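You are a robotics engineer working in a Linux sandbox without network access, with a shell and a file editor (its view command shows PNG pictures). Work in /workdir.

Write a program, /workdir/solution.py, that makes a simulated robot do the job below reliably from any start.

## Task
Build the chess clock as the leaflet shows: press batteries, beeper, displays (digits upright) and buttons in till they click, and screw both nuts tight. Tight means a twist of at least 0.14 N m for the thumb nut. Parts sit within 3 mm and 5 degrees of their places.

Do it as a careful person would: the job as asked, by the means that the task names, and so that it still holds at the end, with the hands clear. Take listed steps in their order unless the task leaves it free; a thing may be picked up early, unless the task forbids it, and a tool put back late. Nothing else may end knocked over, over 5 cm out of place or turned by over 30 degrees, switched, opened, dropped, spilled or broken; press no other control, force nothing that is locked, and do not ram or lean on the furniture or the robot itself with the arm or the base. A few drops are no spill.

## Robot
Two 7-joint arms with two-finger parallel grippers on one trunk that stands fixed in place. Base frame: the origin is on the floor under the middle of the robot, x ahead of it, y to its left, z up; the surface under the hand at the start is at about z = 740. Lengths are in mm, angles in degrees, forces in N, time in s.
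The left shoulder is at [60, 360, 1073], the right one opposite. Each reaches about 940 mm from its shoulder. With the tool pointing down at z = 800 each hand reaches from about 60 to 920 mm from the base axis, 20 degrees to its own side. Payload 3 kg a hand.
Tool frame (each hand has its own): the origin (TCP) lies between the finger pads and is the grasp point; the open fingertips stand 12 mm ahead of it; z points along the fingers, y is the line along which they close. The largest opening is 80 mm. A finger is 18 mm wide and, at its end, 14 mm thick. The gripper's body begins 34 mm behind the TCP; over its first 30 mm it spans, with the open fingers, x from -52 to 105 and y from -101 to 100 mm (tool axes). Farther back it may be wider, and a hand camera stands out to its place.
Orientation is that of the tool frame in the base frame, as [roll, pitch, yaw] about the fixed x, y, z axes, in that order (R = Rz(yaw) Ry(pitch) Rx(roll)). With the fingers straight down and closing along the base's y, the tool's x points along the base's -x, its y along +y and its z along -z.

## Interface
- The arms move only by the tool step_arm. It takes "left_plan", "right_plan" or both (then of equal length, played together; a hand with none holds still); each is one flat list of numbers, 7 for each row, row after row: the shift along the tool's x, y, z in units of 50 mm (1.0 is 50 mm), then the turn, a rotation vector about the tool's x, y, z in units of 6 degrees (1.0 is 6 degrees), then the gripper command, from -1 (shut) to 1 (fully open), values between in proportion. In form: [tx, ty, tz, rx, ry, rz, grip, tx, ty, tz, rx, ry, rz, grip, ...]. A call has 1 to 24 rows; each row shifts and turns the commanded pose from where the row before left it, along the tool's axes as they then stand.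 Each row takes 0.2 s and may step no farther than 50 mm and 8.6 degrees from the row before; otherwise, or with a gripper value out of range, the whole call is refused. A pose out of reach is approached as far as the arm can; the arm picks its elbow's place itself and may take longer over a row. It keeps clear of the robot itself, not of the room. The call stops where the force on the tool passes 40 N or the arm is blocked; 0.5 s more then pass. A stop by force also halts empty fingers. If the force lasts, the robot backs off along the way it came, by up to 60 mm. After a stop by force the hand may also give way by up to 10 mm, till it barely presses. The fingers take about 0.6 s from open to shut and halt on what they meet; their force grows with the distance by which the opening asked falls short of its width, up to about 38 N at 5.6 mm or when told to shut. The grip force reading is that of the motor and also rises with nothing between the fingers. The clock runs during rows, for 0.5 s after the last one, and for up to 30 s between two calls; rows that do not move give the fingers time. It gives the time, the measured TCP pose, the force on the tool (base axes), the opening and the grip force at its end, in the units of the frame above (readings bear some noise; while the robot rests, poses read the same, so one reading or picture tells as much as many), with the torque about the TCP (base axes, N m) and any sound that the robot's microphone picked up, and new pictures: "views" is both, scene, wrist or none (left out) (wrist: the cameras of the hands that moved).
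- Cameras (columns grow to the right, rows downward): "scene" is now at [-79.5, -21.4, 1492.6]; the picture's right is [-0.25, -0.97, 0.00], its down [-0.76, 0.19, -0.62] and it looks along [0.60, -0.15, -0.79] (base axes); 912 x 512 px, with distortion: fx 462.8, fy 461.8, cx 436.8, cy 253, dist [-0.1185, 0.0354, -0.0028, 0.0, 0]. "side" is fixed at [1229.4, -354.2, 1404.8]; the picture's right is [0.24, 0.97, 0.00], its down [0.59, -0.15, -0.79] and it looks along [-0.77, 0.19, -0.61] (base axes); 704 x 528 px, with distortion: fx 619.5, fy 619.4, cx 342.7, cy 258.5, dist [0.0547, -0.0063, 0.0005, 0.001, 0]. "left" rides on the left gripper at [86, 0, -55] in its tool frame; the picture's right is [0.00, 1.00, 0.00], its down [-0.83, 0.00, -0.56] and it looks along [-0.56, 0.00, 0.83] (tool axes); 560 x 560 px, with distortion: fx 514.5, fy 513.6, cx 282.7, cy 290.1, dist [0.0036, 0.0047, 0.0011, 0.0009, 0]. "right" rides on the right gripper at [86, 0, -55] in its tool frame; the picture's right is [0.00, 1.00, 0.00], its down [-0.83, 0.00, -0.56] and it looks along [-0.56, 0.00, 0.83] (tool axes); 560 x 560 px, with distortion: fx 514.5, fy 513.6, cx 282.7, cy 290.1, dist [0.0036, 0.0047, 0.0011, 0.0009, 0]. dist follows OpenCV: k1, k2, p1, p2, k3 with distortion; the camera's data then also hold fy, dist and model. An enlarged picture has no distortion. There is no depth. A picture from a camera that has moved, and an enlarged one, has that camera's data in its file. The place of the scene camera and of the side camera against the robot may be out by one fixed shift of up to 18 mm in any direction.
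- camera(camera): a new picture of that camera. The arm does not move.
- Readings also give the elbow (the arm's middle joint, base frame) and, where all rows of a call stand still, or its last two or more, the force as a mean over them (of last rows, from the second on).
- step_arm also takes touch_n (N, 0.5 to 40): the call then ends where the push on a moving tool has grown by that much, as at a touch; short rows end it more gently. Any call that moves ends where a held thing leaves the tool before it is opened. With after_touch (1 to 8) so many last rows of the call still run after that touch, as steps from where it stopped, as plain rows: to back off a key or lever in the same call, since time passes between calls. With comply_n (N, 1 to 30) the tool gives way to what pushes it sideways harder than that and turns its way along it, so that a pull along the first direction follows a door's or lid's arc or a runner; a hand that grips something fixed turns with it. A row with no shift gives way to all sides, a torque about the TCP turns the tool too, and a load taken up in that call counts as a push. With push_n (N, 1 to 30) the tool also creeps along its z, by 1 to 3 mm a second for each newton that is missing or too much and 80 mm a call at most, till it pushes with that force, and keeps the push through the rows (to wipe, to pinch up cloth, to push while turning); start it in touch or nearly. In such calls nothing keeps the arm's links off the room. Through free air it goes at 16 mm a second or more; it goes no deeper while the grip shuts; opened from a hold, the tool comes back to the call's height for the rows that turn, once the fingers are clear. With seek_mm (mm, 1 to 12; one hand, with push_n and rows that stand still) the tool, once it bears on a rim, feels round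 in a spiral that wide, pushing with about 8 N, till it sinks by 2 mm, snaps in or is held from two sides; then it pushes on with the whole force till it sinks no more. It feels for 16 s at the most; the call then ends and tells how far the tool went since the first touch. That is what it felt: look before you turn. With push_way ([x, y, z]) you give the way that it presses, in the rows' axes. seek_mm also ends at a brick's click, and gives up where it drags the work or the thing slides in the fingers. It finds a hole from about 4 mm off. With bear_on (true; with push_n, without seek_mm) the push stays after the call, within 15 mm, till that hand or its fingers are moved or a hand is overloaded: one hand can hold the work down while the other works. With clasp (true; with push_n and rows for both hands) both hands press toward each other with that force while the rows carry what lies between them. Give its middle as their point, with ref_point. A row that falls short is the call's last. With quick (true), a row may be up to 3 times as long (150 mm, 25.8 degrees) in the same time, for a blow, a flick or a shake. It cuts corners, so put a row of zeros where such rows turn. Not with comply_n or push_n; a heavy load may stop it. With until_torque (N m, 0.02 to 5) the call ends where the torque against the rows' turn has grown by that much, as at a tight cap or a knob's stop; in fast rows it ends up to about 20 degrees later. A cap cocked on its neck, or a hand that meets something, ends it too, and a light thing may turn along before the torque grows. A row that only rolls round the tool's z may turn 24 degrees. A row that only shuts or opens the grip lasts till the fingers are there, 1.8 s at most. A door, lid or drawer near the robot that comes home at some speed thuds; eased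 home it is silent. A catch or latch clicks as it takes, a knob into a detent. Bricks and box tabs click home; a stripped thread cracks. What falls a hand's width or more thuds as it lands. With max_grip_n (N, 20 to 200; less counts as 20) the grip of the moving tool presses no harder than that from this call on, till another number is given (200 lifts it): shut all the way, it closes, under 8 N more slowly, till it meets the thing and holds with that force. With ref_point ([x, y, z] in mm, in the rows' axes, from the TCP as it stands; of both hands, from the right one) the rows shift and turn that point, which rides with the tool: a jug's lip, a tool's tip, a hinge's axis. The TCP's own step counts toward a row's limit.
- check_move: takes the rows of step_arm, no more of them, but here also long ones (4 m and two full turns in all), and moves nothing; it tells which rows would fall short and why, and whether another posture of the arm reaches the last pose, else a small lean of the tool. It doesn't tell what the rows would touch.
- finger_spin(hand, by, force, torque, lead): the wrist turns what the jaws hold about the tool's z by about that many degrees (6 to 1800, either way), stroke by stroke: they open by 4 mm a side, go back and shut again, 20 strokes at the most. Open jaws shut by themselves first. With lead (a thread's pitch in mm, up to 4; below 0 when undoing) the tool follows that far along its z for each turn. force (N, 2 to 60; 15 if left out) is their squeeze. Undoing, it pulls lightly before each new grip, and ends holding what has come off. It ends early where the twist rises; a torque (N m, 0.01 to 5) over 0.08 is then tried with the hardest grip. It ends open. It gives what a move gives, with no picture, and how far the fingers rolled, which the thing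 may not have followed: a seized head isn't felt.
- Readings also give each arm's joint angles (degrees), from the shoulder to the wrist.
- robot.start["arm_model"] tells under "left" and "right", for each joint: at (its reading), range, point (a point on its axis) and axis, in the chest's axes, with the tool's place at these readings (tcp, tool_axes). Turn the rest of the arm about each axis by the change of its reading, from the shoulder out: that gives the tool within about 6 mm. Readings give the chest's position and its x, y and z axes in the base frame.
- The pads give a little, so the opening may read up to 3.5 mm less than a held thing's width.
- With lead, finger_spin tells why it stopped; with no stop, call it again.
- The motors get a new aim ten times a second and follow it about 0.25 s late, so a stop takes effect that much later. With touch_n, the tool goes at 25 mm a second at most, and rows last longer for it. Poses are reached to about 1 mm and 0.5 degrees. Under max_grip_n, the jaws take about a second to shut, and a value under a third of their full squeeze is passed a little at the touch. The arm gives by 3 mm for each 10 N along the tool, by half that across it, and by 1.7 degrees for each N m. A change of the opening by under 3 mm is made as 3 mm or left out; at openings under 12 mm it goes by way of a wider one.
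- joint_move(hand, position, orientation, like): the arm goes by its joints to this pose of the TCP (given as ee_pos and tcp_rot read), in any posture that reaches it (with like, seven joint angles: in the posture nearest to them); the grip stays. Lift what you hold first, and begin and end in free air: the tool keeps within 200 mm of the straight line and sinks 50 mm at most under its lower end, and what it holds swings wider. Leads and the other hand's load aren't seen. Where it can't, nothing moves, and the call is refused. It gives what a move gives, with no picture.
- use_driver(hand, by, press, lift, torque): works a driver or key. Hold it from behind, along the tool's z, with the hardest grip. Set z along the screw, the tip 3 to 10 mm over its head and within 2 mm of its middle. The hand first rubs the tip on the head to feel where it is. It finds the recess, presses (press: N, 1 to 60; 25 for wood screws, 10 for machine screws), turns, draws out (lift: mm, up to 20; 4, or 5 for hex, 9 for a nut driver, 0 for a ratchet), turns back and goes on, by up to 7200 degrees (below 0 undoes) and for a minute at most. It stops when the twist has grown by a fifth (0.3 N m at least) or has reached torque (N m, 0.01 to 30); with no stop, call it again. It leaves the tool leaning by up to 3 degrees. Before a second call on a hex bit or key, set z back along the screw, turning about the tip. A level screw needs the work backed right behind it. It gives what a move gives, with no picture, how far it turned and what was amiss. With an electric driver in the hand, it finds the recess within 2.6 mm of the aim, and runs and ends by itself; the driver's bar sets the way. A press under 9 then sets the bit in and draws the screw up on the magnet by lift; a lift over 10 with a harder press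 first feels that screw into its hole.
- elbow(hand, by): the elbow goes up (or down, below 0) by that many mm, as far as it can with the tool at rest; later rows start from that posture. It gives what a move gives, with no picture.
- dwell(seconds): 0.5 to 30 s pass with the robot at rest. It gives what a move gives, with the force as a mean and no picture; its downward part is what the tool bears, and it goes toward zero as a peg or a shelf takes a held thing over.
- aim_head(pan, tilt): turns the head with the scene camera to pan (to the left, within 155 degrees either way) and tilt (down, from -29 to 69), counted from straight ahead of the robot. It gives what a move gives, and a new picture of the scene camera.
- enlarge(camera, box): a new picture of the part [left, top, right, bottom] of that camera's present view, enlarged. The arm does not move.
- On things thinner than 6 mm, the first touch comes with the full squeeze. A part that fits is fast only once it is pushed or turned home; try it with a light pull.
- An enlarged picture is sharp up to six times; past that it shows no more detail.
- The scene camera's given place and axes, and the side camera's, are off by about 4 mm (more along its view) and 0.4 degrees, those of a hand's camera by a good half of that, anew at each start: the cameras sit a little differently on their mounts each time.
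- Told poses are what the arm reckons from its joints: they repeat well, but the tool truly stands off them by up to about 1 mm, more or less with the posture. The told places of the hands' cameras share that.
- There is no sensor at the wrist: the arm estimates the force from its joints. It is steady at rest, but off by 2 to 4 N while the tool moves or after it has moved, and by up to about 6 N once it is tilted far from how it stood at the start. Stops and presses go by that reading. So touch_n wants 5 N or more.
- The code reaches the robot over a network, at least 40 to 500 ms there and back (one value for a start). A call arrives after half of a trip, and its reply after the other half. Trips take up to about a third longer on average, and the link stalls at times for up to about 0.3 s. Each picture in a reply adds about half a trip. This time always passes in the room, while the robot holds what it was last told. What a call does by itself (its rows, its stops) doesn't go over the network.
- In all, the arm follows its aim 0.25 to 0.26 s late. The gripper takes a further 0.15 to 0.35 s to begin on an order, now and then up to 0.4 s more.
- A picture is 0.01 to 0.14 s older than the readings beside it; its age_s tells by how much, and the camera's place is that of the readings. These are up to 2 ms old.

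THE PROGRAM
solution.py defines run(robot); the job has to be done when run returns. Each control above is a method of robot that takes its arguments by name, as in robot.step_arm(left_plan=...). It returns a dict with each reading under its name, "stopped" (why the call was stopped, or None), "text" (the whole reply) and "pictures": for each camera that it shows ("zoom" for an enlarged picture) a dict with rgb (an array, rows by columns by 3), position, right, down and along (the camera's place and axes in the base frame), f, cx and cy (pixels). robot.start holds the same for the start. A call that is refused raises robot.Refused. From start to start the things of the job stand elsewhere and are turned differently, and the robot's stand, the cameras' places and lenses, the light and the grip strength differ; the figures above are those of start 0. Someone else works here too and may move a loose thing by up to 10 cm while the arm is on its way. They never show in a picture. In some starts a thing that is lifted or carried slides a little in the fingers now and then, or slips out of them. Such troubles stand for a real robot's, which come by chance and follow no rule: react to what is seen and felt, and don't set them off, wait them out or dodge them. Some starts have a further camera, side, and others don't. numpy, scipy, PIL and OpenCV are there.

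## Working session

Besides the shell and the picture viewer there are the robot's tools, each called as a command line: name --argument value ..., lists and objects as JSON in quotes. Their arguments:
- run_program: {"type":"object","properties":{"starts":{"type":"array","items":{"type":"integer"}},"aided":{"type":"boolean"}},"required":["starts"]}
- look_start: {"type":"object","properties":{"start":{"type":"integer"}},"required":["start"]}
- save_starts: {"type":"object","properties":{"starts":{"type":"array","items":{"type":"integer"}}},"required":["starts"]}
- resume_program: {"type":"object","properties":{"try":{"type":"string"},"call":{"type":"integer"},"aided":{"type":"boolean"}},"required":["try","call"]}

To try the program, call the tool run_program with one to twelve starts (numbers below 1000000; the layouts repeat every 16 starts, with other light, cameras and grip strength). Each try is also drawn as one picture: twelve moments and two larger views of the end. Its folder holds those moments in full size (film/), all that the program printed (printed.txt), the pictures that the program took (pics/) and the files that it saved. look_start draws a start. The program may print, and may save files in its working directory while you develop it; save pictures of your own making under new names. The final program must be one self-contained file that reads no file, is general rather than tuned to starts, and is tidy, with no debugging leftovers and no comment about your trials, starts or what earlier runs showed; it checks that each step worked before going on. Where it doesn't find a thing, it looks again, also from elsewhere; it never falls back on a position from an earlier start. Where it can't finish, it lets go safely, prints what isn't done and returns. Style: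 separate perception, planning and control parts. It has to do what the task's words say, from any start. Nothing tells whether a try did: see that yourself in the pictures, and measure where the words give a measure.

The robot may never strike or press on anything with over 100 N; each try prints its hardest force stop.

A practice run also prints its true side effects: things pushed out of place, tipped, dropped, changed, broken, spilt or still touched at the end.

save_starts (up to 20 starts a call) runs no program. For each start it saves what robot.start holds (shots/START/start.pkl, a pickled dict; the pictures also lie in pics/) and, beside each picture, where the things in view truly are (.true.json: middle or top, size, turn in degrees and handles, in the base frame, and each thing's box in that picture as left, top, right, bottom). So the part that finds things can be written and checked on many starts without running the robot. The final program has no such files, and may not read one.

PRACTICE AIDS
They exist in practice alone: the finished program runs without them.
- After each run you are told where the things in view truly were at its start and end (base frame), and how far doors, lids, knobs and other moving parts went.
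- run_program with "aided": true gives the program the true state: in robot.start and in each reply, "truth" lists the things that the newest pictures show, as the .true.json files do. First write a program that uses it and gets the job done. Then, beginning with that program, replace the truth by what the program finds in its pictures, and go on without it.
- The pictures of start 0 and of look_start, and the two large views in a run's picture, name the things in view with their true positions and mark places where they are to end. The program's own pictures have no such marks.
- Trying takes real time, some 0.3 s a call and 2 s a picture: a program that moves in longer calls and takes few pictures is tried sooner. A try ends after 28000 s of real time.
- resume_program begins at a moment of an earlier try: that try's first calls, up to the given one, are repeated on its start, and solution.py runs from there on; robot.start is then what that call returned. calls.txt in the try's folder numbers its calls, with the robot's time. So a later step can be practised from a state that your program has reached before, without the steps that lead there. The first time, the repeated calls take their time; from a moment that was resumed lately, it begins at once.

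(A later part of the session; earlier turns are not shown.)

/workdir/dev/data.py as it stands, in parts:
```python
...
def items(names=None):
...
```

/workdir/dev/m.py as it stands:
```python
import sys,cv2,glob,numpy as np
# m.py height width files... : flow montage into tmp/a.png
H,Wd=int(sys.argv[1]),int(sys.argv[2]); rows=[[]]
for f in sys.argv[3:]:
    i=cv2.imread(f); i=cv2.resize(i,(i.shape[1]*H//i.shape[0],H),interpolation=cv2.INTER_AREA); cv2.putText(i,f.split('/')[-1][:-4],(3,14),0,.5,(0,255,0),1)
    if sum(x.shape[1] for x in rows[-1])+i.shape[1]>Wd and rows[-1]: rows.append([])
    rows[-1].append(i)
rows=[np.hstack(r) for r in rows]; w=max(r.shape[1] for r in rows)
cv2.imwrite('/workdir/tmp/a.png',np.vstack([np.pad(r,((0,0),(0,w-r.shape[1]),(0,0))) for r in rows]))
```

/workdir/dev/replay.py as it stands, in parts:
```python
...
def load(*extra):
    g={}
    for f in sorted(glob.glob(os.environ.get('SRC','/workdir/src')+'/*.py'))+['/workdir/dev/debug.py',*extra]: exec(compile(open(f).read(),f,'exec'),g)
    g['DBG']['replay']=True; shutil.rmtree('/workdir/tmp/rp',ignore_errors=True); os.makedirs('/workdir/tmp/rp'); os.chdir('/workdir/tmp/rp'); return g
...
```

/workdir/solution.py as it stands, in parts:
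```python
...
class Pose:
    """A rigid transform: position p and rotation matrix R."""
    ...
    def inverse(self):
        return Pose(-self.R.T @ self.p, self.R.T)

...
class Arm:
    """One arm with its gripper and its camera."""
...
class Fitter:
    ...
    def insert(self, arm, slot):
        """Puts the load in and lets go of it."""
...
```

```bash
cd /workdir && cat src/52_grasps* src/36_world*
```

```text
class Grasp:
    """The tool's pose in a part's frame, the part's width between the pads, and a cost."""

    def __init__(self, pose, width, cost=0.0):
        self.pose, self.width, self.cost = pose, width, cost


def pinches(site, inward, across, width, depths, cost=0.0):
    """Grasps that close along across, with the fingertips at each depth inward of the site."""
    grasps = []
    for (rank, depth), lean, sign in itertools.product(enumerate(depths), (0, -12, 12, -24, 24), (1, -1)):
        axes = np.c_[np.cross(sign * across, inward), sign * across, inward] @ turn([0, lean, 0])
        reach = (depth - 9 * abs(np.sin(np.radians(lean)))) / np.cos(np.radians(lean))
        if reach > 2:
            pose = Pose(site, axes).advanced(reach - FINGERTIP)
            grasps.append(Grasp(pose, width, cost + 1.5 * rank + abs(lean) / 6))
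    return grasps


def from_above(x, y, z, across, width, depths, cost=0.0):
    return pinches([x, y, z], -Z_AXIS, across, width, depths, cost)


def from_end(z, inward, width, depths):
    """Along a round part's axis."""
    return [grasp for angle in range(0, 180, 15)
            for grasp in pinches([0, 0, z], inward * Z_AXIS, level(angle), width, depths)]


def from_side(z, width, depths, cost=0.0):
    """On the flanks of a round part that lies with its x down."""
    return pinches([0, 0, z], X_AXIS, Y_AXIS, width, depths, cost)


def slantwise(sites, width):
    """On the flanks of a round part, from any slant: for one that has fallen into a tight corner."""
    return [grasp for z, roll in itertools.product(sites, (0, -12, 12, -24, 24))
            for grasp in pinches([0, 0, z], level(roll), level(roll + 90), width, [4, 7, 2.2], 30 + abs(roll) / 6)]


def by_ends(z, length, depths):
    """On the two ends of a round part that lies with its x down."""
    return [grasp for y in (0, -2, 2, -4, 4)
            for grasp in pinches([0, y, z], X_AXIS, Z_AXIS, length, depths, 2 + abs(y) / 2)]


def display_grasps():
    """From the front; and, for one that has fallen over, from the back and from either edge."""
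    grasps = from_above(0, 0, 14, X_AXIS, 58, [10, 7]) + pinches([0, 0, 0], Z_AXIS, X_AXIS, 58, [9], 2)
    grasps += from_above(0, 0, 14, Y_AXIS, 24, [6.2, 10])
    for side in (-1, 1):
        grasps += from_above(side * 12, 0, 14, Y_AXIS, 24, [6.2, 10], 4)
        grasps += pinches([side * 15, 0, 0], Z_AXIS, Y_AXIS, 24, [10, 7])
        grasps += pinches([0, side * 12, 3], -side * Y_AXIS, X_AXIS, 58, [14])
        grasps += pinches([0, side * 12, 7], -side * Y_AXIS, Z_AXIS, 14, [10])
    return grasps


def rocker_grasps():
    """Beside the axle; best with the axle on the camera's side of the fingers."""
    grasps = [grasp for x in (-20, 20) for depth, cost in ((7, 0), (4.5, 10))
              for grasp in from_above(x, 0, 5, Y_AXIS, 10, [depth], cost)]
    return [Grasp(grasp.pose, grasp.width, grasp.cost + 8 * (grasp.pose.inverse().p[0] < 0)) for grasp in grasps]


def plunger_grasps():
    """By either end; and, for one that has fallen over, by the stem, the head's flanks or its faces."""
    return [*from_end(37, -1, 22, [11]), *from_end(0, 1, 8, [14]), *from_side(12, 8, [4, 2.5]),
            *from_side(31, 22, [6, 3], 8), *pinches([-11, 0, 31], X_AXIS, Z_AXIS, 12, [6], 12), *slantwise([31], 22)]


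GRASPS = {
    CASE: [*from_above(0, -48.5, 26, Y_AXIS, 3, [13]),
           *(grasp for side in (-1, 1) for grasp in from_above(side * 35, 48.5, 26, Y_AXIS, 3, [13], 4)),
           *(grasp for side in (-1, 1) for grasp in from_above(side * 83.5, 30, 26, X_AXIS, 3, [13], 8))],
    BEEPER: [*from_end(15, -1, 16, [9.5, 7.5, 6]), *from_end(0, 1, 16, [6]), *from_side(-2.5, 16, [6, 3.5]),
             *by_ends(7.5, 15, [5.5, 3]), *slantwise((0, 7.5, 15), 16)],
    BATTERY: [*(grasp for z in (0, -10, 10) for grasp in from_side(z, 14.5, [4, 5.5, 2.5], abs(z) / 3)),
              *by_ends(0, 50, [5.5, 3]), *slantwise(range(-21, 22, 7), 14.5)],
    BOARD: from_above(0, 12, 14, X_AXIS, 16, [8]) + from_above(0, 12, 14, Y_AXIS, 24, [9], 0.5),
    DISPLAY: display_grasps(),
    BUTTON: [*from_end(22, -1, 13, [7.3]), *from_end(0, 1, 13, [10]), *from_side(2.5, 13, [5, 3]),
             *from_side(11, 13, [5, 3], 1), *by_ends(11, 22, [5.5, 3]), *slantwise((1, 11, 20), 13)],
    ROCKER: rocker_grasps(),
    COVER: [*(grasp for x in (0, -25, 25) for grasp in from_above(x, 34, 28, Y_AXIS, 24, [11], abs(x) / 10)),
            *from_above(0, -2, 15, X_AXIS, 23.6, [11], 2)],
    NUT: [*from_end(14, -1, 19.8, [7.5, 5, 4]), *from_end(0, 1, 19.8, [7.5]), *from_side(-1.5, 19.8, [6]),
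          *from_side(9, 19.8, [6], 1), *by_ends(7, 14, [6]), *slantwise((4, 9, 14), 19.8)],
    WHITE_PLUNGER: plunger_grasps(),
    BLACK_PLUNGER: plunger_grasps(),
}
TURNABLE = (BEEPER, DISPLAY, BUTTON, NUT, WHITE_PLUNGER, BLACK_PLUNGER)      # by passing from hand to hand


class Load:
    """A thing between the pads, with its pose in the tool frame as it was gripped and as last seen."""

    def __init__(self, thing, pose, width):
        self.thing, self.kind, self.width = thing, thing.kind, width
        self.gripped = self.pose = thing.kind.rolled(pose, Z_AXIS)

    def tool_for(self, pose):
        """The tool's pose that puts the thing at that pose."""
        return pose @ self.pose.inverse()

    def rests(self):
        """Poses over a level surface at z = 0 to let go at: the handiest rest, and as it hangs in an upright hand."""
        rest = min(self.kind.rests, key=lambda rest: self.tool_for(rest).R[2, 2] + rest.p[2] / 1000)
        hanging = Pose([0, 0, 0], tool_axes(0)) @ self.pose
        return rest, hanging.lifted(max(-hanging(self.kind.shape.corners)[:, 2].min(), FINGERTIP + 1))


class Thing:
    """Something on the table; doubt is how far (mm) its pose may be out."""

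    def __init__(self, kind, pose, doubt=2.0):
        self.kind, self.pose, self.doubt = kind, pose, doubt

    @property
    def centre(self):
        return self.pose(self.kind.middle)

    @property
    def outline(self):
        return self.pose(self.kind.shape.corners)

    @property
    def screen(self):
        return self.kind.shape, self.pose

    def distance(self, points):
        return self.kind.shape.distance(self.pose.inverse()(np.atleast_2d(points)))

    def heights(self, points):
        """How far over the table its top is at each point's place; zero beside it."""
        inverse, down = self.pose.inverse(), -self.pose.R[2:]
        drops = [self.kind.shape.entries(inverse([x, y, TABLE_Z + 100]), down).min() for x, y, _ in points]
        return np.maximum(100 - np.array(drops), 0)


class World:
    """What is known of the table: its outline, the things on it and how far the clock is built."""

    LEAST_SCORE = 0.5

    def __init__(self, hands):
        self.hands = hands
        self.outline = None
        self.things = []
        self.clock = Thing(CASE, None)      # its kind grows with each part that goes in
        self.seated = {}                    # slot: the part's pose in the case's frame
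        self.mishaps = []                   # the picks that have failed

    def of_kind(self, *kinds):
        return [thing for thing in self.things if thing.kind in kinds]

    def others(self, *skipped):
        return [thing for thing in self.things if thing not in skipped]

    def unseen(self, kind):
        """How many things of a kind are neither known on the table, nor held, nor in the clock."""
        held = {hand.load.thing for hand in self.hands if hand.load}
        return kind.count - sum(known.kind is kind for known in [*self.things, *held, *self.seated])

    def mishaps_at(self, thing):
        return [pick for pick in self.mishaps
                if pick.thing.kind is thing.kind and np.linalg.norm(pick.thing.centre - thing.centre) < 10]

    def parts_within(self, pose, margin):
        """The loose parts that reach into the case's outline at that pose, widened by the margin."""
        def intrudes(thing):
            points = pose.inverse()(thing.pose(thing.kind.shape.probes))
            return (np.abs(points[:, :2]) < CASE.shape.bounds[1][:2] + margin).all(1).any()

        return list(filter(intrudes, self.of_kind(*PARTS)))

    def assembly(self, slots, shape):
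        """The shape with the parts of these slots added, in the case's frame."""
        for slot in slots:
            shape.include(slot.kind.shape, self.seated[slot])
        return shape

    def seat(self, slot, pose):
        """Takes a part into the clock's shape, or with no pose out of it again."""
        self.seated[slot] = pose
        if pose is None:
            del self.seated[slot]
        self.clock.kind = Kind("clock", self.assembly(self.seated, case_shape())) if self.seated else CASE

    def floors(self, view, pixel, skipped=None):
        """The heights of the table, trays and large parts on which a thing at this pixel may lie."""
        levels = np.arange(0.0, 60.0, 4.0)
        points = np.array([view.at_height(pixel, TABLE_Z + height + 10) for height in levels])
        trays, parts = np.zeros((2, len(levels)))
        for thing in self.others(skipped):
            if thing.kind in TRAYS:
                trays = np.maximum(trays, np.minimum(thing.heights(points), TRAY_HEIGHT))
            elif thing.kind.large and thing.kind is not LEAFLET:
                parts = np.maximum(parts, thing.heights(points))
        raised = parts[(parts > 0) & (np.abs(parts - levels) < 4)]
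        return TABLE_Z + np.unique(np.r_[trays[:4], raised].round())

    def plausible(self, view, kind, sighting):
        """Whether there is a sighting, and not one of a small part inside or behind a large one."""
        if sighting is None or kind.large:
            return sighting is not None
        screens = [thing.screen for thing in self.things if thing.kind.large]
        return view.screened(screens).hidden(sighting.pose(kind.shape.points)).mean() < 0.85

    def find_table(self, view):
        colours = ColourMap(view, 3.0)
        blue = (colours.shares[..., COLOURS.index("table")] > 0.5).astype(np.uint8)
        _, labels, stats, _ = cv2.connectedComponentsWithStats(
            cv2.morphologyEx(blue, cv2.MORPH_OPEN, np.ones((3, 3), np.uint8)))
        points = view.at_height(colours.pixels[labels == 1 + stats[1:, 4].argmax()], TABLE_Z)
        self.outline = cv2.convexHull(points[:, :2].astype(np.float32))[:, 0]

    def table_map(self, view, pitch, known=()):
        """A colour map of the table alone, without the view's screens and the known things."""
        colours = ColourMap(view, pitch)
        points = view.at_height(colours.pixels, TABLE_Z + 5)
        for a, b in zip(self.outline, np.roll(self.outline, -1, axis=0)):
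            colours.open &= (points[..., :2] - a) @ [a[1] - b[1], b[0] - a[0]] >= 0
        for shape, pose in view.screens:
            colours.strike(shape, pose, margin=5)
        for thing in known:
            strike_thing(colours, thing)
        return colours

    def find_leaflet(self, view):
        """The leaflet, in a list; as its colour says little, a fit is made at every turn."""
        poses = rest_poses(LEAFLET, LEAFLET.rests[0])
        sightings = [settled(view, LEAFLET, pose)
                     for pixel, _ in self.table_map(view, 3.0).blobs(LEAFLET.shape.colour, 12000)
                     for _, pose in stencil_matches(view, LEAFLET, pixel, TABLE_Z, 220, poses)]
        return [Thing(LEAFLET, found.pose, 8.0) for found in best_of(sightings, 1, self.LEAST_SCORE)]

    def loose(self, view, kind, sighting):
        """Whether a sighting lies in view on the table and is not one of a part that is in the clock."""
        middle = sighting.pose(kind.middle)
        built_in = [table_behind(view, self.clock.pose(pose(kind.middle)))
                    for slot, pose in self.seated.items() if slot.kind is kind]
        return (view.contains(view.project(middle))
                and cv2.pointPolygonTest(self.outline, middle[:2].tolist(), False) > 0
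                and all(np.linalg.norm(sighting.spot - spot) > 8 for spot in built_in))

    def sightings(self, colours, kind, colour):
        """The best sightings of a loose thing of a kind at each patch of that colour."""
        view, least_area = colours.view, 0.06 * kind.span ** 2 / (1 + 2 * (kind is ROCKER))
        least_edges = 0.3 if colour == "black" else 0       # shadows are black, too
        for pixel, size in colours.blobs(colour, least_area):
            reach = max(0.3 * kind.span, min(size / 2, kind.span) - 0.2 * kind.span)
            for floor in self.floors(view, pixel):
                found = best_near(view, kind, pixel, floor, reach)
                if self.plausible(view, kind, found) and found.edges >= least_edges and self.loose(view, kind, found):
                    yield found

    def find(self, colours, kind):
        """Adds the unseen things of a kind that show in what the colour map leaves open."""
        for colour in kind.colours:
            sightings = self.sightings(colours, kind, colour) if self.unseen(kind) > 0 else ()
            for found in best_of(sightings, self.unseen(kind), self.LEAST_SCORE - 0.1 * kind.large):
                thing = self.clock if kind is self.clock.kind else Thing(kind, found.pose)
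                thing.pose, thing.doubt = found.pose, 2.0
                self.things.append(thing)
                strike_thing(colours, thing)

    def survey(self, wide, close):
        """Finds everything anew in a wide and a close picture of the whole table."""
        self.find_table(wide)
        self.things = self.find_leaflet(wide) or self.of_kind(LEAFLET)
        colours = self.table_map(close, 1.3, self.things)
        for kind in [*TRAYS, self.clock.kind]:
            self.find(colours, kind)
        if self.clock.pose and self.unseen(self.clock.kind) > 0:
            self.things.append(self.clock)  # hidden for now, as under a part that fell on it
        for kind in PARTS:
            self.find(colours, kind)

    def discover(self, view):
        """Adds the things that have been unseen so far and show in this view."""
        kinds = [kind for kind in (self.clock.kind, *PARTS) if self.unseen(kind) > 0]
        colours = self.table_map(view, 1.3, self.things) if kinds else None
        for kind in kinds:
            self.find(colours, kind)

    def sight(self, view, thing, reach):
        """The thing's best sighting near where it is believed to be, if that is good enough."""
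        pixel = view.project(thing.centre)
        rivals = [settled(view, thing.kind, thing.pose)]
        if reach:
            rivals += [best_near(view, thing.kind, pixel, floor, reach) for floor in self.floors(view, pixel, thing)]
        rivals = [rival for rival in rivals if self.plausible(view, thing.kind, rival)]
        return next(iter(best_of(rivals, 1, self.LEAST_SCORE - 0.1)), None)

    def measured(self, views, thing):
        """A thing's pose from several views; if they hardly bear it out, each is searched for a better one."""
        kind, shape = thing.kind, thing.kind.shape
        poses = [triangulated(views, kind, thing.pose)]
        if edge_support(views, shape, poses[0]) > 0.55:
            return poses[0]
        screened = [view.screened([other.screen for other in self.others(thing) if other.kind.large]) for view in views]
        sightings = filter(None, (self.sight(view, thing, 6) for view in [*views, *screened]))
        poses += [triangulated(screened, kind, sighting.pose) for sighting in sightings]
        return max(poses, key=lambda pose: edge_support([*views, *screened], shape, pose))

    def tracked(self, views):
        """The clock's pose, which may have been pushed or turned a little since it was last seen."""
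        kind, pose, spread = self.clock.kind, self.clock.pose, [2, 2, 0.4, 0.05, 0.05, 2]
        rough = fit(views, kind.shape, pose, resting_spread(kind, kind.sway), stages_for(kind))
        pose = best_refined(views, kind.shape, [grounded(CASE, pose), grounded(CASE, rough)], spread)
        if edge_support(views, kind.shape, pose) < 0.45:
            found = best_near(views[0], kind, views[0].project(self.clock.centre), TABLE_Z, 50)
            if found:
                return best_refined(views, kind.shape, [pose, grounded(CASE, found.pose)], spread)
        return pose

    def sits(self, views, slot):
        """Whether the part that counts as seated is in its place, or in its guides just over it."""
        shape, place = slot.kind.shape, self.clock.pose @ self.seated[slot]
        rest = self.assembly([other for other in self.seated if other is not slot], case_shape())
        views = [view.screened([(rest, self.clock.pose)]) for view in views]
        guesses = [place.lifted(share * slot.catch) for share in (0, 0.5, 1)]
        pose = best_refined(views, shape, guesses, [1, 1, 1.5, 1.5, 1.5, 1])
        offset = pose.offset_from(place)
        shown = edge_support(views, shape, pose) > 0.3
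        if slot.kind.round:
            shown = shown or np.mean([colour_support(view, slot.kind, pose) for view in views]) > 0.55
        square = slot.kind.round or np.linalg.norm(offset[3:]) < 4.5
        lowest = -2 if slot.kind is NUT else -np.inf        # upside down, a nut seems to sit lower
        return shown and square and np.linalg.norm(offset[:2]) < 2.8 and lowest < offset[2] < slot.catch

    def guided_frame(self, views, base):
        """The case's frame, shifted by as much as the part of that kind sits off its place."""
        if base is CASE:
            return self.clock.pose
        guides = self.assembly([slot for slot in self.seated if base in (slot.kind, slot.base)], Shape("red", 2.0))
        views = [view.screened([(CASE.shape, self.clock.pose)]) for view in views]
        return refine(views, guides, self.clock.pose, [0.6, 0.6, 0.3, 0.1, 0.1, 0.4])


def grounded(kind, pose):
    """The nearest pose in which a thing lies flat on the table or on a tray."""
    upward, height = kind.rolled(pose).R[2], pose.p[2] - TABLE_Z
    rest = min(kind.rests, key=lambda rest: angle_between(rest.R[2], upward) + abs(rest.p[2] - height) / 10)
    floor = TABLE_Z + TRAY_HEIGHT * (height - rest.p[2] > TRAY_HEIGHT / 2)
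    axis = 2 if 1 < rest.tilt < 179 else 0
    return flat_pose([*pose.p[:2], floor], heading(pose.R[:, axis]) - heading(rest.R[:, axis])) @ rest


def best_refined(views, shape, guesses, spread):
    poses = [refine(views, shape, guess, spread) for guess in guesses]
    return max(poses, key=lambda pose: edge_support(views, shape, pose))


def triangulated(views, kind, guess):
    """The pose that a guess leads to: flat on its floor, unless the views speak against it."""
    shape = kind.shape
    rough = fit(views, shape, guess, [8, 8, 8, ASKEW, ASKEW, 10], stages_for(kind))
    free = best_refined(views, shape, [guess, rough], [2, 2, 2, 1 + kind.sway, 1 + kind.sway, 3])
    free = right_way_round(views, kind, free)
    flat = refine(views, shape, grounded(kind, free), [1.5, 1.5, 0.4, 0.05, 0.05, 2])
    return flat if edge_support(views, shape, flat) > 0.93 * edge_support(views, shape, free) else free


def right_way_round(views, kind, pose):
    """Of a pose and its twin, the one that the thing's marks or its height speak for."""
    def evidence(pose):
        if kind is BUTTON:
            return groove_depth(views, pose)
        if kind is NUT:
            return sum(edge_support(views, kind.shape, way) for way in (pose, grounded(kind, pose)))
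        return np.mean([mark_support(view, kind.shape, pose) for view in views])

    if kind.twin is None:
        return pose
    rivals = [refine(views, kind.shape, rival, [1, 1, 1, 1, 1, 2]) for rival in (pose, pose @ kind.twin)]
    return max(rivals, key=evidence)


def groove_depth(views, pose):
    """How much darker than its surroundings the line is where a button's groove should be."""
    depths = []
    for view in views:
        facing = heading(pose.inverse()(view.camera.p))
        band = [[6.5 * level(facing + angle) + (GROOVE_Z + z) * Z_AXIS for angle in range(-40, 41, 8)]
                for z in np.arange(-2.5, 2.55, 0.1)]
        profile = tints(sample(view.smooth, view.project(pose(band))))[..., 2].mean(1)
        depths.append(((profile[:-12] + profile[12:]) / 2 - profile[6:-6]).max())
    return float(np.mean(depths))


def held_pose(view, kind, gripped):
    """A thing's pose in the fingers, from a view in the tool frame, and whether it has slid there."""
    shape, pivot = kind.shape, Pose([0, 0, FINGERTIP / 2])
    enough = 0.6 * len(Edges(view, shape, gripped)) + 1

    def support(pose):
        return edge_support([view], shape, pose) * min(len(Edges(view, shape, pose)) / enough, 1)

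    sagged = [gripped.lifted(sag) for sag in (-4, 0, 4)]
    twisted = [pivot @ Pose([x, 0, z], turn([0, angle, 0])) @ pivot.inverse() @ gripped
               for x, z, angle in itertools.product((-6, 0, 6), (-6, 0, 6), range(-48, 49, 16))]
    pose = firm = refine([view], shape, gripped, [0.8, 0.4, 0.4, 0.3, 0.8, 0.3])
    for guesses in (sagged, twisted):
        slid = max((refine([view], shape, guess, [2.5, 0.4, 2.5, 0.3, 5, 0.3]) for guess in guesses), key=support)
        if support(slid) > 1.15 * support(pose) + 0.03:
            pose = slid
        if kind.large or support(pose) > 0.55:
            break
    return pose, pose is not firm


def strike_thing(colours, thing):
    if thing.kind is LEAFLET:
        colours.strike(*thing.screen, margin=6)
    else:
        colours.strike(*thing.screen, bearing=thing.kind.large)


def best_of(sightings, count, least):
    """The best so many of the sightings that are good enough and lie apart."""
    kept = []
    for sighting in sorted(sightings, key=lambda sighting: -sighting.score):
        apart = all(np.linalg.norm(sighting.spot - other.spot) > 11 for other in kept)
        if sighting.score >= least and apart:
            kept.append(sighting)
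    return kept[:count]
```

```bash
cd /workdir && cat src/60_control*
```

```text
# ======================================================================================
# Control: the arms and their cameras
# ======================================================================================


class Setback(Exception):
    """A step did not work out; it may be tried again."""


class Refusal(Setback):
    """The robot has refused a call, and nothing has moved."""


class Link:
    """Calls the robot and keeps its newest readings."""

    def __init__(self, robot):
        self.robot = robot
        self.readings = dict(robot.start)
        self.clicks = 0                     # how many have been heard

    def call(self, name, **arguments):
        try:
            reply = getattr(self.robot, name)(**arguments)
        except self.robot.Refused as refusal:
            raise Refusal(f"{name} was refused: {refusal}") from None
        self.readings.update(reply)
        self.clicks += any(sound in str(reply.get("heard")) for sound in ("snap", "click"))
        return reply


class Arm:
    """One arm with its gripper and its camera."""

    ROW_SHIFT, ROW_TURN, CALL_ROWS = 45.0, 8.0, 24
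    CAMERA = Pose([86, 0, -55], turn([0, -34.22, 0]) @ turn([0, 0, 90]))      # in the tool frame, as built

    def __init__(self, link, name):
        self.link, self.name = link, name
        start = link.readings
        chest = Pose(start["chest position"], np.array(start["chest axes"], float).T)
        self.kinematics = Kinematics(start["arm_model"][name], chest)
        self.side = 1.0 if name == "left" else -1.0
        self.drift = np.zeros(3)            # from the told TCP to the one that goes with the camera's told place
        self.aim = self.pose                # the commanded pose, from which rows are counted
        self.opening = min(self.width, 80.0)
        self.lens = View(start["pictures"][name])
        self.correction, self.calibrated, self.palette = Pose(), False, None
        self.load = None

    def reading(self, what):
        return self.link.readings[f"{self.name}_{what}"]

    @property
    def pose(self):
        rot = Rotation.from_euler("xyz", self.reading("tcp_rot"), degrees=True).as_matrix()
        return Pose(self.reading("ee_pos") + self.drift, rot)

    @property
    def joints(self):
        return np.array(self.reading("joint angles"), float)

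    @property
    def width(self):
        return float(self.reading("grip_width"))

    @property
    def pinching(self):
        """Whether the fingers squeeze something that keeps them from closing."""
        return self.reading("grasp_force") > 3 and self.width > self.opening - 1.5

    @property
    def lag(self):
        """How far the tool is from its aim, in mm and degrees together."""
        return float(np.linalg.norm(self.aim.offset_from(self.pose)))

    @property
    def mount(self):
        """The camera's pose in the tool frame."""
        return self.CAMERA @ self.correction

    def command(self, name, aim, **arguments):
        """A call that is to take the tool to the aim; returns why it was stopped, if it was."""
        stopped = self.link.call(name, **arguments)["stopped"] or ""
        self.aim = self.pose if stopped or aim is None else aim
        if "left the tool" in stopped:
            self.load = None
        return stopped

    def expect(self, stopped, reason=None):
        """Any stop is a setback, but for one with that reason; tells whether there was one."""
        if stopped and not (reason and reason in stopped):
            raise Setback(f"the {self.name} arm was stopped: {stopped}")
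        return bool(stopped)

    def play(self, poses, **options):
        """Sends one row for each pose; returns why they were stopped, if they were."""
        for first in range(0, len(poses), self.CALL_ROWS):
            part, plan = poses[first:first + self.CALL_ROWS], []
            for last, pose in zip([self.aim, *part], part):
                step = last.inverse() @ pose
                plan += [float(value) for value in (*step.p / 50, *turn_of(step.R) / 6, self.opening / 40 - 1)]
            stopped = self.command("step_arm", part[-1], **{f"{self.name}_plan": plan}, **options)
            if stopped:
                return stopped
        return ""

    def rows_along(self, poses, shift=ROW_SHIFT):
        """Poses one row apart that lead from the present aim through the given ones."""
        return subdivided([self.aim, *poses], shift, self.ROW_TURN)[1:]

    def move(self, *poses, shift=ROW_SHIFT, leeway=7.0):
        """Straight moves through free air; the aim is then drawn towards where the tool is."""
        self.expect(self.play(self.rows_along(poses, shift)))
        lag = self.lag
        self.aim = self.aim.towards(self.pose, 0.6 if lag < 7 else 1.0)
        if lag > leeway:
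            raise Setback(f"the {self.name} arm fell short of its aim")

    def glide(self, pose, way):
        """Comes to a pose slowly and along a direction, which leaves the least error in the joints."""
        self.move(pose.shifted(-12 * way), shift=15)
        self.move(pose.shifted(-5 * way), shift=1.2)
        self.move(pose, shift=1.0)

    def feel(self, shift, force, pace=2.0):
        """Moves by that shift, or till the push has grown by that force; tells whether it has."""
        start, way = self.aim, unit(shift)
        touched = self.expect(self.play(self.rows_along([start.shifted(shift)], pace), touch_n=force), "row's line")
        if touched:
            self.aim = start.shifted(way * ((self.pose.p - start.p) @ way))
        return touched

    def height_over(self, pose):
        return float(self.pose.p[2] - pose.p[2])

    def swing(self, pose, joints):
        """A move by the joints into the given posture; where the robot finds no way for it, a straight one."""
        angles = Rotation.from_matrix(pose.R).as_euler("xyz", degrees=True)
        try:
            self.expect(self.command("joint_move", pose, hand=self.name, position=(pose.p - self.drift).tolist(),
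                                     orientation=angles.tolist(), like=joints.tolist()))
        except Refusal:
            self.move(pose, shift=20)

    def set_opening(self, opening):
        self.opening = float(np.clip(opening, 0, 80))
        self.play([self.aim])

    def screens(self, pose):
        """What hides things from the hand camera."""
        held = [(self.load.kind.shape, pose @ self.load.pose)] if self.load else []
        return [(fingers_shape(round(self.width)), pose), *held]

    def preview(self, pose):
        """The hand camera's view, but for its picture, with the tool at that pose."""
        self.lens.camera, self.lens.screens = pose @ self.mount, self.screens(pose)
        return self.lens

    def photograph(self, points=None, margin=0.0):
        """A picture of the hand camera, enlarged to the given points and margin (mm) round them."""
        box = None if points is None else zoom_box(self.preview(self.pose), np.atleast_2d(points), margin)
        if box is None:
            picture = self.link.call("camera", camera=self.name)["pictures"][self.name]
        else:
            picture = self.link.call("enlarge", camera=self.name, box=box)["pictures"]["zoom"]
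        view = View(picture, self.correction, self.palette)
        change = (view.told @ self.CAMERA.inverse()).p - self.pose.p
        self.drift, self.aim = self.drift + change, self.aim.shifted(change)
        view.screens, self.palette = self.screens(self.pose), view.palette
        return view


def zoom_box(view, points, margin):
    """A box of the view's own proportions round the points; None if it is nearly the whole view."""
    pixels = view.project(points)
    spare = margin * view.scale(points.mean(0))
    low = np.clip(pixels.min(0) - spare, 0, view.size)
    high = np.clip(pixels.max(0) + spare, 0, view.size)
    share = max(((high - low) / view.size).max(), 1 / 5)
    if share > 0.88:
        return None
    half = view.size * share / 2
    middle = np.clip((low + high) / 2, half, view.size - half)
    return [int(round(v)) for v in (*(middle - half), *(middle + half))]


class Crew:
    """Both arms, moved so that they keep clear of each other and of what is on the table."""

    def __init__(self, link):
        self.link = link
        self.arms = [Arm(link, name) for name in ("left", "right")]
        self.world = World(self.arms)

    def planner(self, lenient=False):
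        return Planner(self.world, self.arms, lenient)

    def travel(self, arm, goal, alone=True, leeway=7.0):
        """Takes the hand up, across and down to a pose; the other arm makes way first.

        A load is carried slowly, and swung into another posture only if the arm is in a strait.
        """
        if alone:
            self.park(self.planner().other(arm))
        joints = arm.kinematics.posture(goal)
        if joints is None:
            raise Setback(f"the {arm.name} arm cannot reach its goal")
        planner = self.planner()
        *way, above, goal = planner.route(arm, goal, joints)
        shift = 20 if arm.load else arm.ROW_SHIFT
        arm.move(*way, shift=shift, leeway=np.inf)
        high = planner.overhead(arm, way[-1]).lifted(50)
        wanted = arm.kinematics.settle(high, joints)
        if wanted is not None and (arm.lag > 5 or np.abs(arm.joints - wanted).max() > (70 if arm.load else 30)):
            arm.aim = arm.pose
            arm.move(planner.overhead(arm, arm.pose).lifted(50), leeway=np.inf)
            arm.swing(high, wanted)
        arm.move(above, goal, shift=shift, leeway=leeway)

    def bring_over(self, point, opening, height, skew=0.0):
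        """Brings a hand, fingers down, to a height over a point in the clock; returns its arm."""
        choice = self.planner().upright_at(point, opening, self.world.clock.pose.yaw + skew)
        if choice is None:
            raise Setback("neither hand can get at the clock")
        choice.arm.opening = opening
        self.travel(choice.arm, choice.pose.lifted(height))
        return choice.arm

    def park(self, *arms):
        for arm in arms:
            rest = Pose([430, arm.side * 550 - 50, TABLE_Z + 260], tool_axes(0))
            if np.linalg.norm(rest.offset_from(arm.pose)) > 10:
                self.travel(arm, rest, alone=False, leeway=50)
```

save_starts --starts '[2041]'

```text
shots/2041: start.pkl, pics/000_scene.true.json, pics/000_right.true.json, pics/000_left.true.json, pics/000_side.true.json
```

```bash
cd /workdir && cat src/25_parts* | head -230; grep -n "def hand_shape" -A45 src/*
```

```text
def case_shape():
    """Origin under the middle; x to the clock's right, y to its back."""
    shape = Shape("red", 2.5)
    shape.box(0, 0, 170, 100, 0, 6)
    shape.rect(0, 0, 169.9, 99.9, 26)
    shape.rect(0, 0, 164.1, 94.1, 26)
    shape.uprights(0, 0, 169.9, 99.9, 2, 26)
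    shape.ring(0, -14, 10.15, 10)
    shape.ring(0, -14, 8.2, 10)
    for side in (-1, 1):
        shape.box(0, side * 48.5, 170, 3, 0, 26)
        shape.box(side * 83.5, 0, 3, 100, 0, 26)
        shape.lathe(side * 73, -32, [(5, 6), (5, 23)], [1])
        shape.lathe(side * 73, -32, [(2.5, 23), (2.5, 47.5), (1.5, 49)], [], "any")
        shape.block(side * 54, 34, 5.8, 9.6, 6, 24)
        shape.box(0, 34 + side * 8.1, 11.8, 4.3, 6, 27.8)
        for x in (20, 73):
            shape.block(side * x, 12, 5.7, 5.7, 6, 23)
        for x in (13.6, 66.4):
            shape.block(side * x, -14, 1.75, 10, 6, 19.9, "any")
        for x in (23, 57):
            shape.box(side * x, -14, 5.7, 20, 6, 7, "black")
            for y in (-23.2, -4.8):
                shape.block(side * x, y, 5.7, 2.8, 6, 15.6, "black")
        for y in (25.9, 42.1):
            shape.block(side * 4.2, y, 3.4, 4.3, 27.8, 34)
    return shape


def cover_shape():
    shape = Shape("red", 2.5)
    shape.block(0, 0, 170, 100, 0, 15)
    shape.box(0, 34, 128, 24, 15, 28)
    shape.box(0, 34, 140, 12, 15, 28)
    for z in (15, 28):
        shape.rect(0, 34, 139.8, 23.9, z, 7)
    for side, colour in ((-1, "white"), (1, "black")):
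        shape.patch(side * 42, -2, 60.4, 26.4, 15, "other")
        shape.patch(side * 30, 34, 14, 14, 28, colour)
        shape.spot(side * 50, 34, 4.6, 28, "other")
        for x, radius in ((13, 7.4), (39, 7.4), (73, 3)):
            shape.spot(side * x, -32, radius, 15, "other")
    return shape


def board_shape():
    shape = Shape("green", 2.0)
    shape.box(0, 0, 160, 60, 0, 2)
    shape.rect(0, 0, 160, 60, 2, 3)
    shape.block(0, 12, 15.9, 24.1, 2, 14, "black", 0.5)
    for side in (-1, 1):
        shape.spot(side * 73, -18, 3, 2, "other")
        shape.patch(side * 42, 12, 44, 6, 2, "brass")
        for x in (13, 39):
            shape.lathe(side * x, -18, [(2.5, 2), (2.5, 8), (1.6, 9)], [2], "any")
        for end in (-1, 1):
            shape.block(side * 42 + end * 30.3, 12, 2, 28.6, 2, 5, "black")
            for y in (-1.3, 25.3):
                shape.block(side * 42 + end * 20.8, y, 18, 2, 2, 5, "black")
    return shape


def display_shape():
    """Its marks lie on strokes of "5:00" where the face would be blank if it were upside down."""
    shape = Shape("black", 1.5)
    shape.block(0, 0, 58, 24, 0, 14, radius=1.1)
    shape.rect(0, 0, 58, 24, 0, radius=-1.1)
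    shape.patch(0, 0, 54.9, 20.9, 14, "glass")
    shape.box(0, 0, 40, 15, 14, 14.1, "any")
    for x, y in ((6.6, 1.8), (17.6, 2.0), (10.8, -3.0), (-14.0, 1.2)):
        shape.marks.append(([x, y, 14.2], [-x, -y, 14.2]))
    return shape


def battery_shape():
    shape = Shape("orange", 1.2)
    shape.lathe(0, 0, [(7.25, -21), (7.25, 21)], [0, 1])
    shape.lathe(0, 0, [(7.25, -25.05), (7.25, -21)], [0], "any")
    shape.lathe(0, 0, [(7.25, 21), (7.25, 25.05)], [1], "any")
    for end in (-1, 1):
        shape.ring(0, 0, 6.9, end * 25.1)
    return shape


def beeper_shape():
    shape = Shape("black", 1.0)
    shape.lathe(0, 0, [(7.4, 0), (8, 1), (8, 14.3), (7.4, 15)], [1, 2, 3])
    shape.spot(0, 0, 1.6, 15, "any")
    shape.marks = [(4 * level(angle) + 15.2 * Z_AXIS, 15.2 * Z_AXIS) for angle in range(0, 360, 90)]
    return shape


GROOVE_Z = 7.05


def button_shape():
    """The hole is at the lower end, and a fine groove runs round it."""
    shape = Shape("cream", 0.8)
    shape.lathe(0, 0, [(6.1, 0), (6.5, 0.4), (6.5, 20), (5.05, 22)], [0, 1, 3])
    shape.spot(0, 0, 3.5, 0, "any")
    shape.ring(0, 0, 6.5, GROOVE_Z)
    for angle in range(0, 360, 60):
        shape.marks.append((level(angle) - 0.2 * Z_AXIS, 4.8 * level(angle) - 0.2 * Z_AXIS))
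    return shape


def nut_shape():
    shape = Shape("brass", 1.0)
    shape.lathe(0, 0, [(5.8, 0), (5.8, 4.1), (9.9, 4.1), (9.9, 13.5), (9.55, 14)], [0, 2, 3, 4])
    for z in (0, 14):
        shape.spot(0, 0, 2.8, z, "any")
    return shape


def plunger_shape(colour):
    shape = Shape(colour, 1.0)
    shape.lathe(0, 0, [(3, 0), (4, 1.3), (4, 25)], [1], "any")
    shape.lathe(0, 0, [(11, 25), (11, 35), (9, 37)], [0, 1, 2])
    return shape


def rocker_shape():
    """Origin in the middle of the axle, which runs along y."""
    shape = Shape("white", 2.0)
    shape.block(0, 0, 119.9, 9.9, -5, 5, radius=0.75)
    shape.rect(0, 0, 119.9, 9.9, -5, radius=-0.75)
    shape.box(0, 0, 4, 20, -2, 2, "any")
    shape.spacing = 0.6
    for x, z, side in itertools.product((-2, 2), (-2, 2), (-1, 1)):
        shape.line([x, side * 5, z], [x, side * 9.5, z], [-x, 0, -z])
    return shape


def square_tray_shape():
    shape = Shape("wood", 4.0)
    shape.block(0, 0, 220, 210, 0, 8)
    for x in (-57, 57):
        shape.block(x, 63, 7.5, 48, 8, 17)
    for x in (-58, 39):
        shape.block(x, 1, 40, 14, 8, 12)
    for x, y in itertools.product((-68, 9), (-39.3, -58)):
        shape.block(x, y, 30, 3, 8, 12)
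    return shape


def long_tray_shape():
    shape = Shape("wood", 4.0)
    shape.block(0, 0, 270, 150, 0, 8)
    for x in (-100, -20):
        shape.block(x, 38, 6, 20, 8, 15)
    for x in (53, 108):
        shape.lathe(x, 38, [(8, 8), (8, 18)], [1])
        shape.spot(x, 38, 4.5, 18, "any")
    return shape


def leaflet_shape():
    """The printed plate, with its origin at the middle of its foot."""
    shape = Shape("paper", 8.0)
    shape.box(0, 151, 423, 302, -3, 0)
    shape.rect(0, 151, 423, 302, 0)
    shape.box(0, 150, 380, 250, 0, 0.1, "any")
    return shape


FINGERTIP = 12.0


@functools.cache
def fingers_shape(opening):
    """The two fingers in the tool frame."""
    shape = Shape("black", 2.5)
    for side in (-1, 1):
        for width, inner, outer, low, high in ((18, 0, 14, -6, FINGERTIP), (20, 5, 20, -15, -6), (22, 7, 25, -34, -15)):
            shape.block(0, side * (opening + inner + outer) / 2, width, outer - inner, low, high)
    return shape


@functools.cache
def hand_shape(opening):
    """The fingers with the gripper's body, its camera and the wrist."""
    shape = Shape("black", 10.0)
    shape.include(fingers_shape(opening), Pose())
    shape.block(0, 0, 46, 202, -44, -34)
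    shape.block(0, 0, 62, 202, -112, -44)
    shape.block(-40, 0, 24, 40, -86, -45)
    shape.block(93, 0, 32, 30, -88, -52)
    shape.block(55, 0, 60, 12, -102, -70)
    shape.block(0, 0, 96, 184, -150, -112)
    shape.lathe(0, 0, [(65, -270), (65, -150)], [0, 1])
    return shape


src/25_parts.py:180:def hand_shape(opening):
src/25_parts.py-181-    """The fingers with the gripper's body, its camera and the wrist."""
src/25_parts.py-182-    shape = Shape("black", 10.0)
src/25_parts.py-183-    shape.include(fingers_shape(opening), Pose())
src/25_parts.py-184-    shape.block(0, 0, 46, 202, -44, -34)
src/25_parts.py-185-    shape.block(0, 0, 62, 202, -112, -44)
src/25_parts.py-186-    shape.block(-40, 0, 24, 40, -86, -45)
src/25_parts.py-187-    shape.block(93, 0, 32, 30, -88, -52)
src/25_parts.py-188-    shape.block(55, 0, 60, 12, -102, -70)
src/25_parts.py-189-    shape.block(0, 0, 96, 184, -150, -112)
src/25_parts.py-190-    shape.lathe(0, 0, [(65, -270), (65, -150)], [0, 1])
src/25_parts.py-191-    return shape
src/25_parts.py-192-
src/25_parts.py-193-
```

```bash
cd /workdir && cat > tmp/c63.py <<'E'
import json,sys,numpy as np
sys.path.insert(0,'.')
import solution as S
t=json.load(open('shots/2041/pics/000_scene.true.json'))
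things=t if isinstance(t,list) else t.get('things',t)
for x in things: print({k:v for k,v in x.items() if k!='box'})
for n in (766,773,781):
    j=json.load(open(f'runs/063_start2041/pics/{n}_zoom.json'))
    cam=S.Pose(j['position'],np.c_[j['right'],j['down'],j['along']])
    tool=cam@S.Arm.CAMERA.inverse()
    print(n,tool.p.round(1),tool.R.round(2).tolist())
E
python tmp/c63.py | cut -c1-250
```

```text
{'name': 'clock case', 'centre': [646.0, -56.0, 764.0], 'size': [170.0, 100.0, 49.0], 'yaw': 89.0, 'tilt': 0, 'foot_top_z': [740.0, 789.0]}
{'name': 'circuit board', 'centre': [749.0, 128.0, 759.0], 'size': [160.0, 60.0, 14.0], 'yaw': -23.0, 'tilt': 13, 'foot_top_z': [740.0, 779.0]}
{'name': 'rocker bar', 'centre': [642.0, -261.0, 760.0], 'size': [120.0, 20.0, 10.0], 'yaw': -90.0, 'tilt': 0, 'foot_top_z': [755.0, 765.0]}
{'name': 'clock cover', 'centre': [750.0, -310.0, 754.0], 'size': [170.0, 100.0, 28.0], 'yaw': -90.0, 'tilt': 0, 'foot_top_z': [740.0, 768.0]}
{'name': 'white plunger', 'centre': [569.0, -382.0, 766.0], 'size': [22.0, 22.0, 37.0], 'yaw': -79.0, 'tilt': 0, 'foot_top_z': [748.0, 785.0]}
{'name': 'black plunger', 'centre': [615.0, -516.0, 758.0], 'size': [22.0, 22.0, 37.0], 'yaw': 81.0, 'tilt': 0, 'foot_top_z': [740.0, 777.0]}
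{'name': 'battery', 'centre': [496.0, 169.0, 747.0], 'size': [50.0, 14.0, 15.0], 'yaw': 101.0, 'tilt': 0, 'foot_top_z': [740.0, 754.0]}
{'name': 'battery', 'centre': [755.0, -137.0, 747.0], 'size': [50.0, 14.0, 15.0], 'yaw': 99.0, 'tilt': 0, 'foot_top_z': [740.0, 754.0]}
{'name': 'beeper', 'centre': [501.0, -44.0, 747.0], 'size': [16.0, 16.0, 15.0], 'yaw': -109.0, 'tilt': 0, 'foot_top_z': [740.0, 755.0]}
{'name': 'clock display', 'centre': [519.0, 284.0, 747.0], 'size': [58.0, 24.0, 14.0], 'yaw': -88.0, 'tilt': 0, 'foot_top_z': [740.0, 754.0]}
{'name': 'clock display', 'centre': [589.0, 141.0, 755.0], 'size': [58.0, 24.0, 14.0], 'yaw': -18.0, 'tilt': 0, 'foot_top_z': [748.0, 762.0]}
{'name': 'push button', 'centre': [899.0, -318.0, 746.0], 'size': [13.0, 13.0, 22.0], 'yaw': -73.0, 'tilt': 90, 'foot_top_z': [740.0, 753.0]}
{'name': 'push button', 'centre': [668.0, -510.0, 746.0], 'size': [13.0, 13.0, 22.0], 'yaw': 61.0, 'tilt': 90, 'foot_top_z': [740.0, 753.0]}
{'name': 'push button', 'centre': [842.0, -156.0, 746.0], 'size': [13.0, 13.0, 22.0], 'yaw': -16.0, 'tilt': 90, 'foot_top_z': [740.0, 753.0]}
{'name': 'push button', 'centre': [711.0, -184.0, 746.0], 'size': [13.0, 13.0, 22.0], 'yaw': 79.0, 'tilt': 90, 'foot_top_z': [740.0, 753.0]}
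{'name': 'thumb nut', 'centre': [516.0, -452.0, 750.0], 'size': [20.0, 20.0, 14.0], 'yaw': 103.0, 'tilt': 90, 'foot_top_z': [736.0, 764.0]}
766 [ 545.7 -110.7  813.1] [[0.5, 0.87, -0.0], [0.87, -0.5, -0.0], [-0.0, -0.0, -1.0]]
773 [ 546.4 -109.2  812.4] [[0.5, 0.87, -0.0], [0.87, -0.5, -0.01], [-0.01, 0.0, -1.0]]
781 [ 550.4 -128.3  812.5] [[-0.0, 1.0, 0.0], [1.0, 0.0, -0.0], [-0.0, 0.0, -1.0]]
```

```bash
cd /workdir && P=runs/063_start2041/pics; python dev/m.py 480 1950 $P/863_zoom.png $P/896_right.png $P/901_zoom.png $P/905_zoom.png $P/933_zoom.png $P/984_zoom.png $P/1012_zoom.png $P/1032_zoom.png $P/655_zoom.png $P/659_zoom.png $P/716_zoom.png $P/723_zoom.png; sed -n 856,990p runs/063_start2041/calls.txt | grep -v enlarge | tr '\n' ';'
```

```text
857 1415.7 s dwell;858 1421.2 s step_arm;859 1422.9 s step_arm;860 1423.9 s aim_head;873 1440.0 s step_arm;874 1440.9 s step_arm;875 1441.0 s camera;876 1445.8 s step_arm;877 1446.8 s step_arm;878 1446.8 s camera;879 1454.6 s step_arm;880 1458.7 s step_arm;881 1459.7 s step_arm;882 1461.8 s joint_move;883 1463.0 s step_arm;885 1464.4 s step_arm;887 1465.8 s step_arm;889 1474.0 s step_arm;890 1475.0 s step_arm;891 1476.1 s step_arm;892 1478.6 s step_arm;893 1481.0 s step_arm;894 1482.4 s step_arm;895 1483.9 s dwell;896 1488.7 s step_arm;897 1489.8 s step_arm;898 1492.0 s joint_move;899 1493.9 s step_arm;900 1495.0 s aim_head;913 1510.6 s step_arm;914 1511.5 s step_arm;915 1511.6 s camera;916 1515.5 s step_arm;917 1516.4 s step_arm;918 1516.5 s camera;919 1521.5 s step_arm;920 1522.5 s step_arm;921 1522.5 s camera;922 1526.9 s step_arm;923 1527.8 s step_arm;924 1527.9 s camera;925 1531.6 s step_arm;926 1532.5 s step_arm;927 1536.3 s step_arm;928 1537.2 s step_arm;929 1537.3 s camera;930 1542.0 s step_arm;931 1542.9 s step_arm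;932 1543.0 s camera;933 1547.6 s step_arm;934 1548.5 s step_arm;936 1550.0 s step_arm;938 1551.2 s step_arm;940 1555.1 s step_arm;941 1556.4 s step_arm;942 1558.7 s step_arm;943 1560.4 s step_arm;944 1561.5 s step_arm;945 1563.1 s dwell;946 1567.0 s step_arm;947 1568.0 s step_arm;948 1569.0 s aim_head;961 1590.8 s step_arm;962 1591.8 s step_arm;964 1593.8 s dwell;965 1599.2 s step_arm;966 1600.1 s step_arm;967 1601.2 s aim_head;980 1623.2 s step_arm;981 1625.3 s step_arm;982 1626.3 s step_arm;984 1632.0 s step_arm;985 1633.9 s step_arm;986 1634.9 s step_arm;
```

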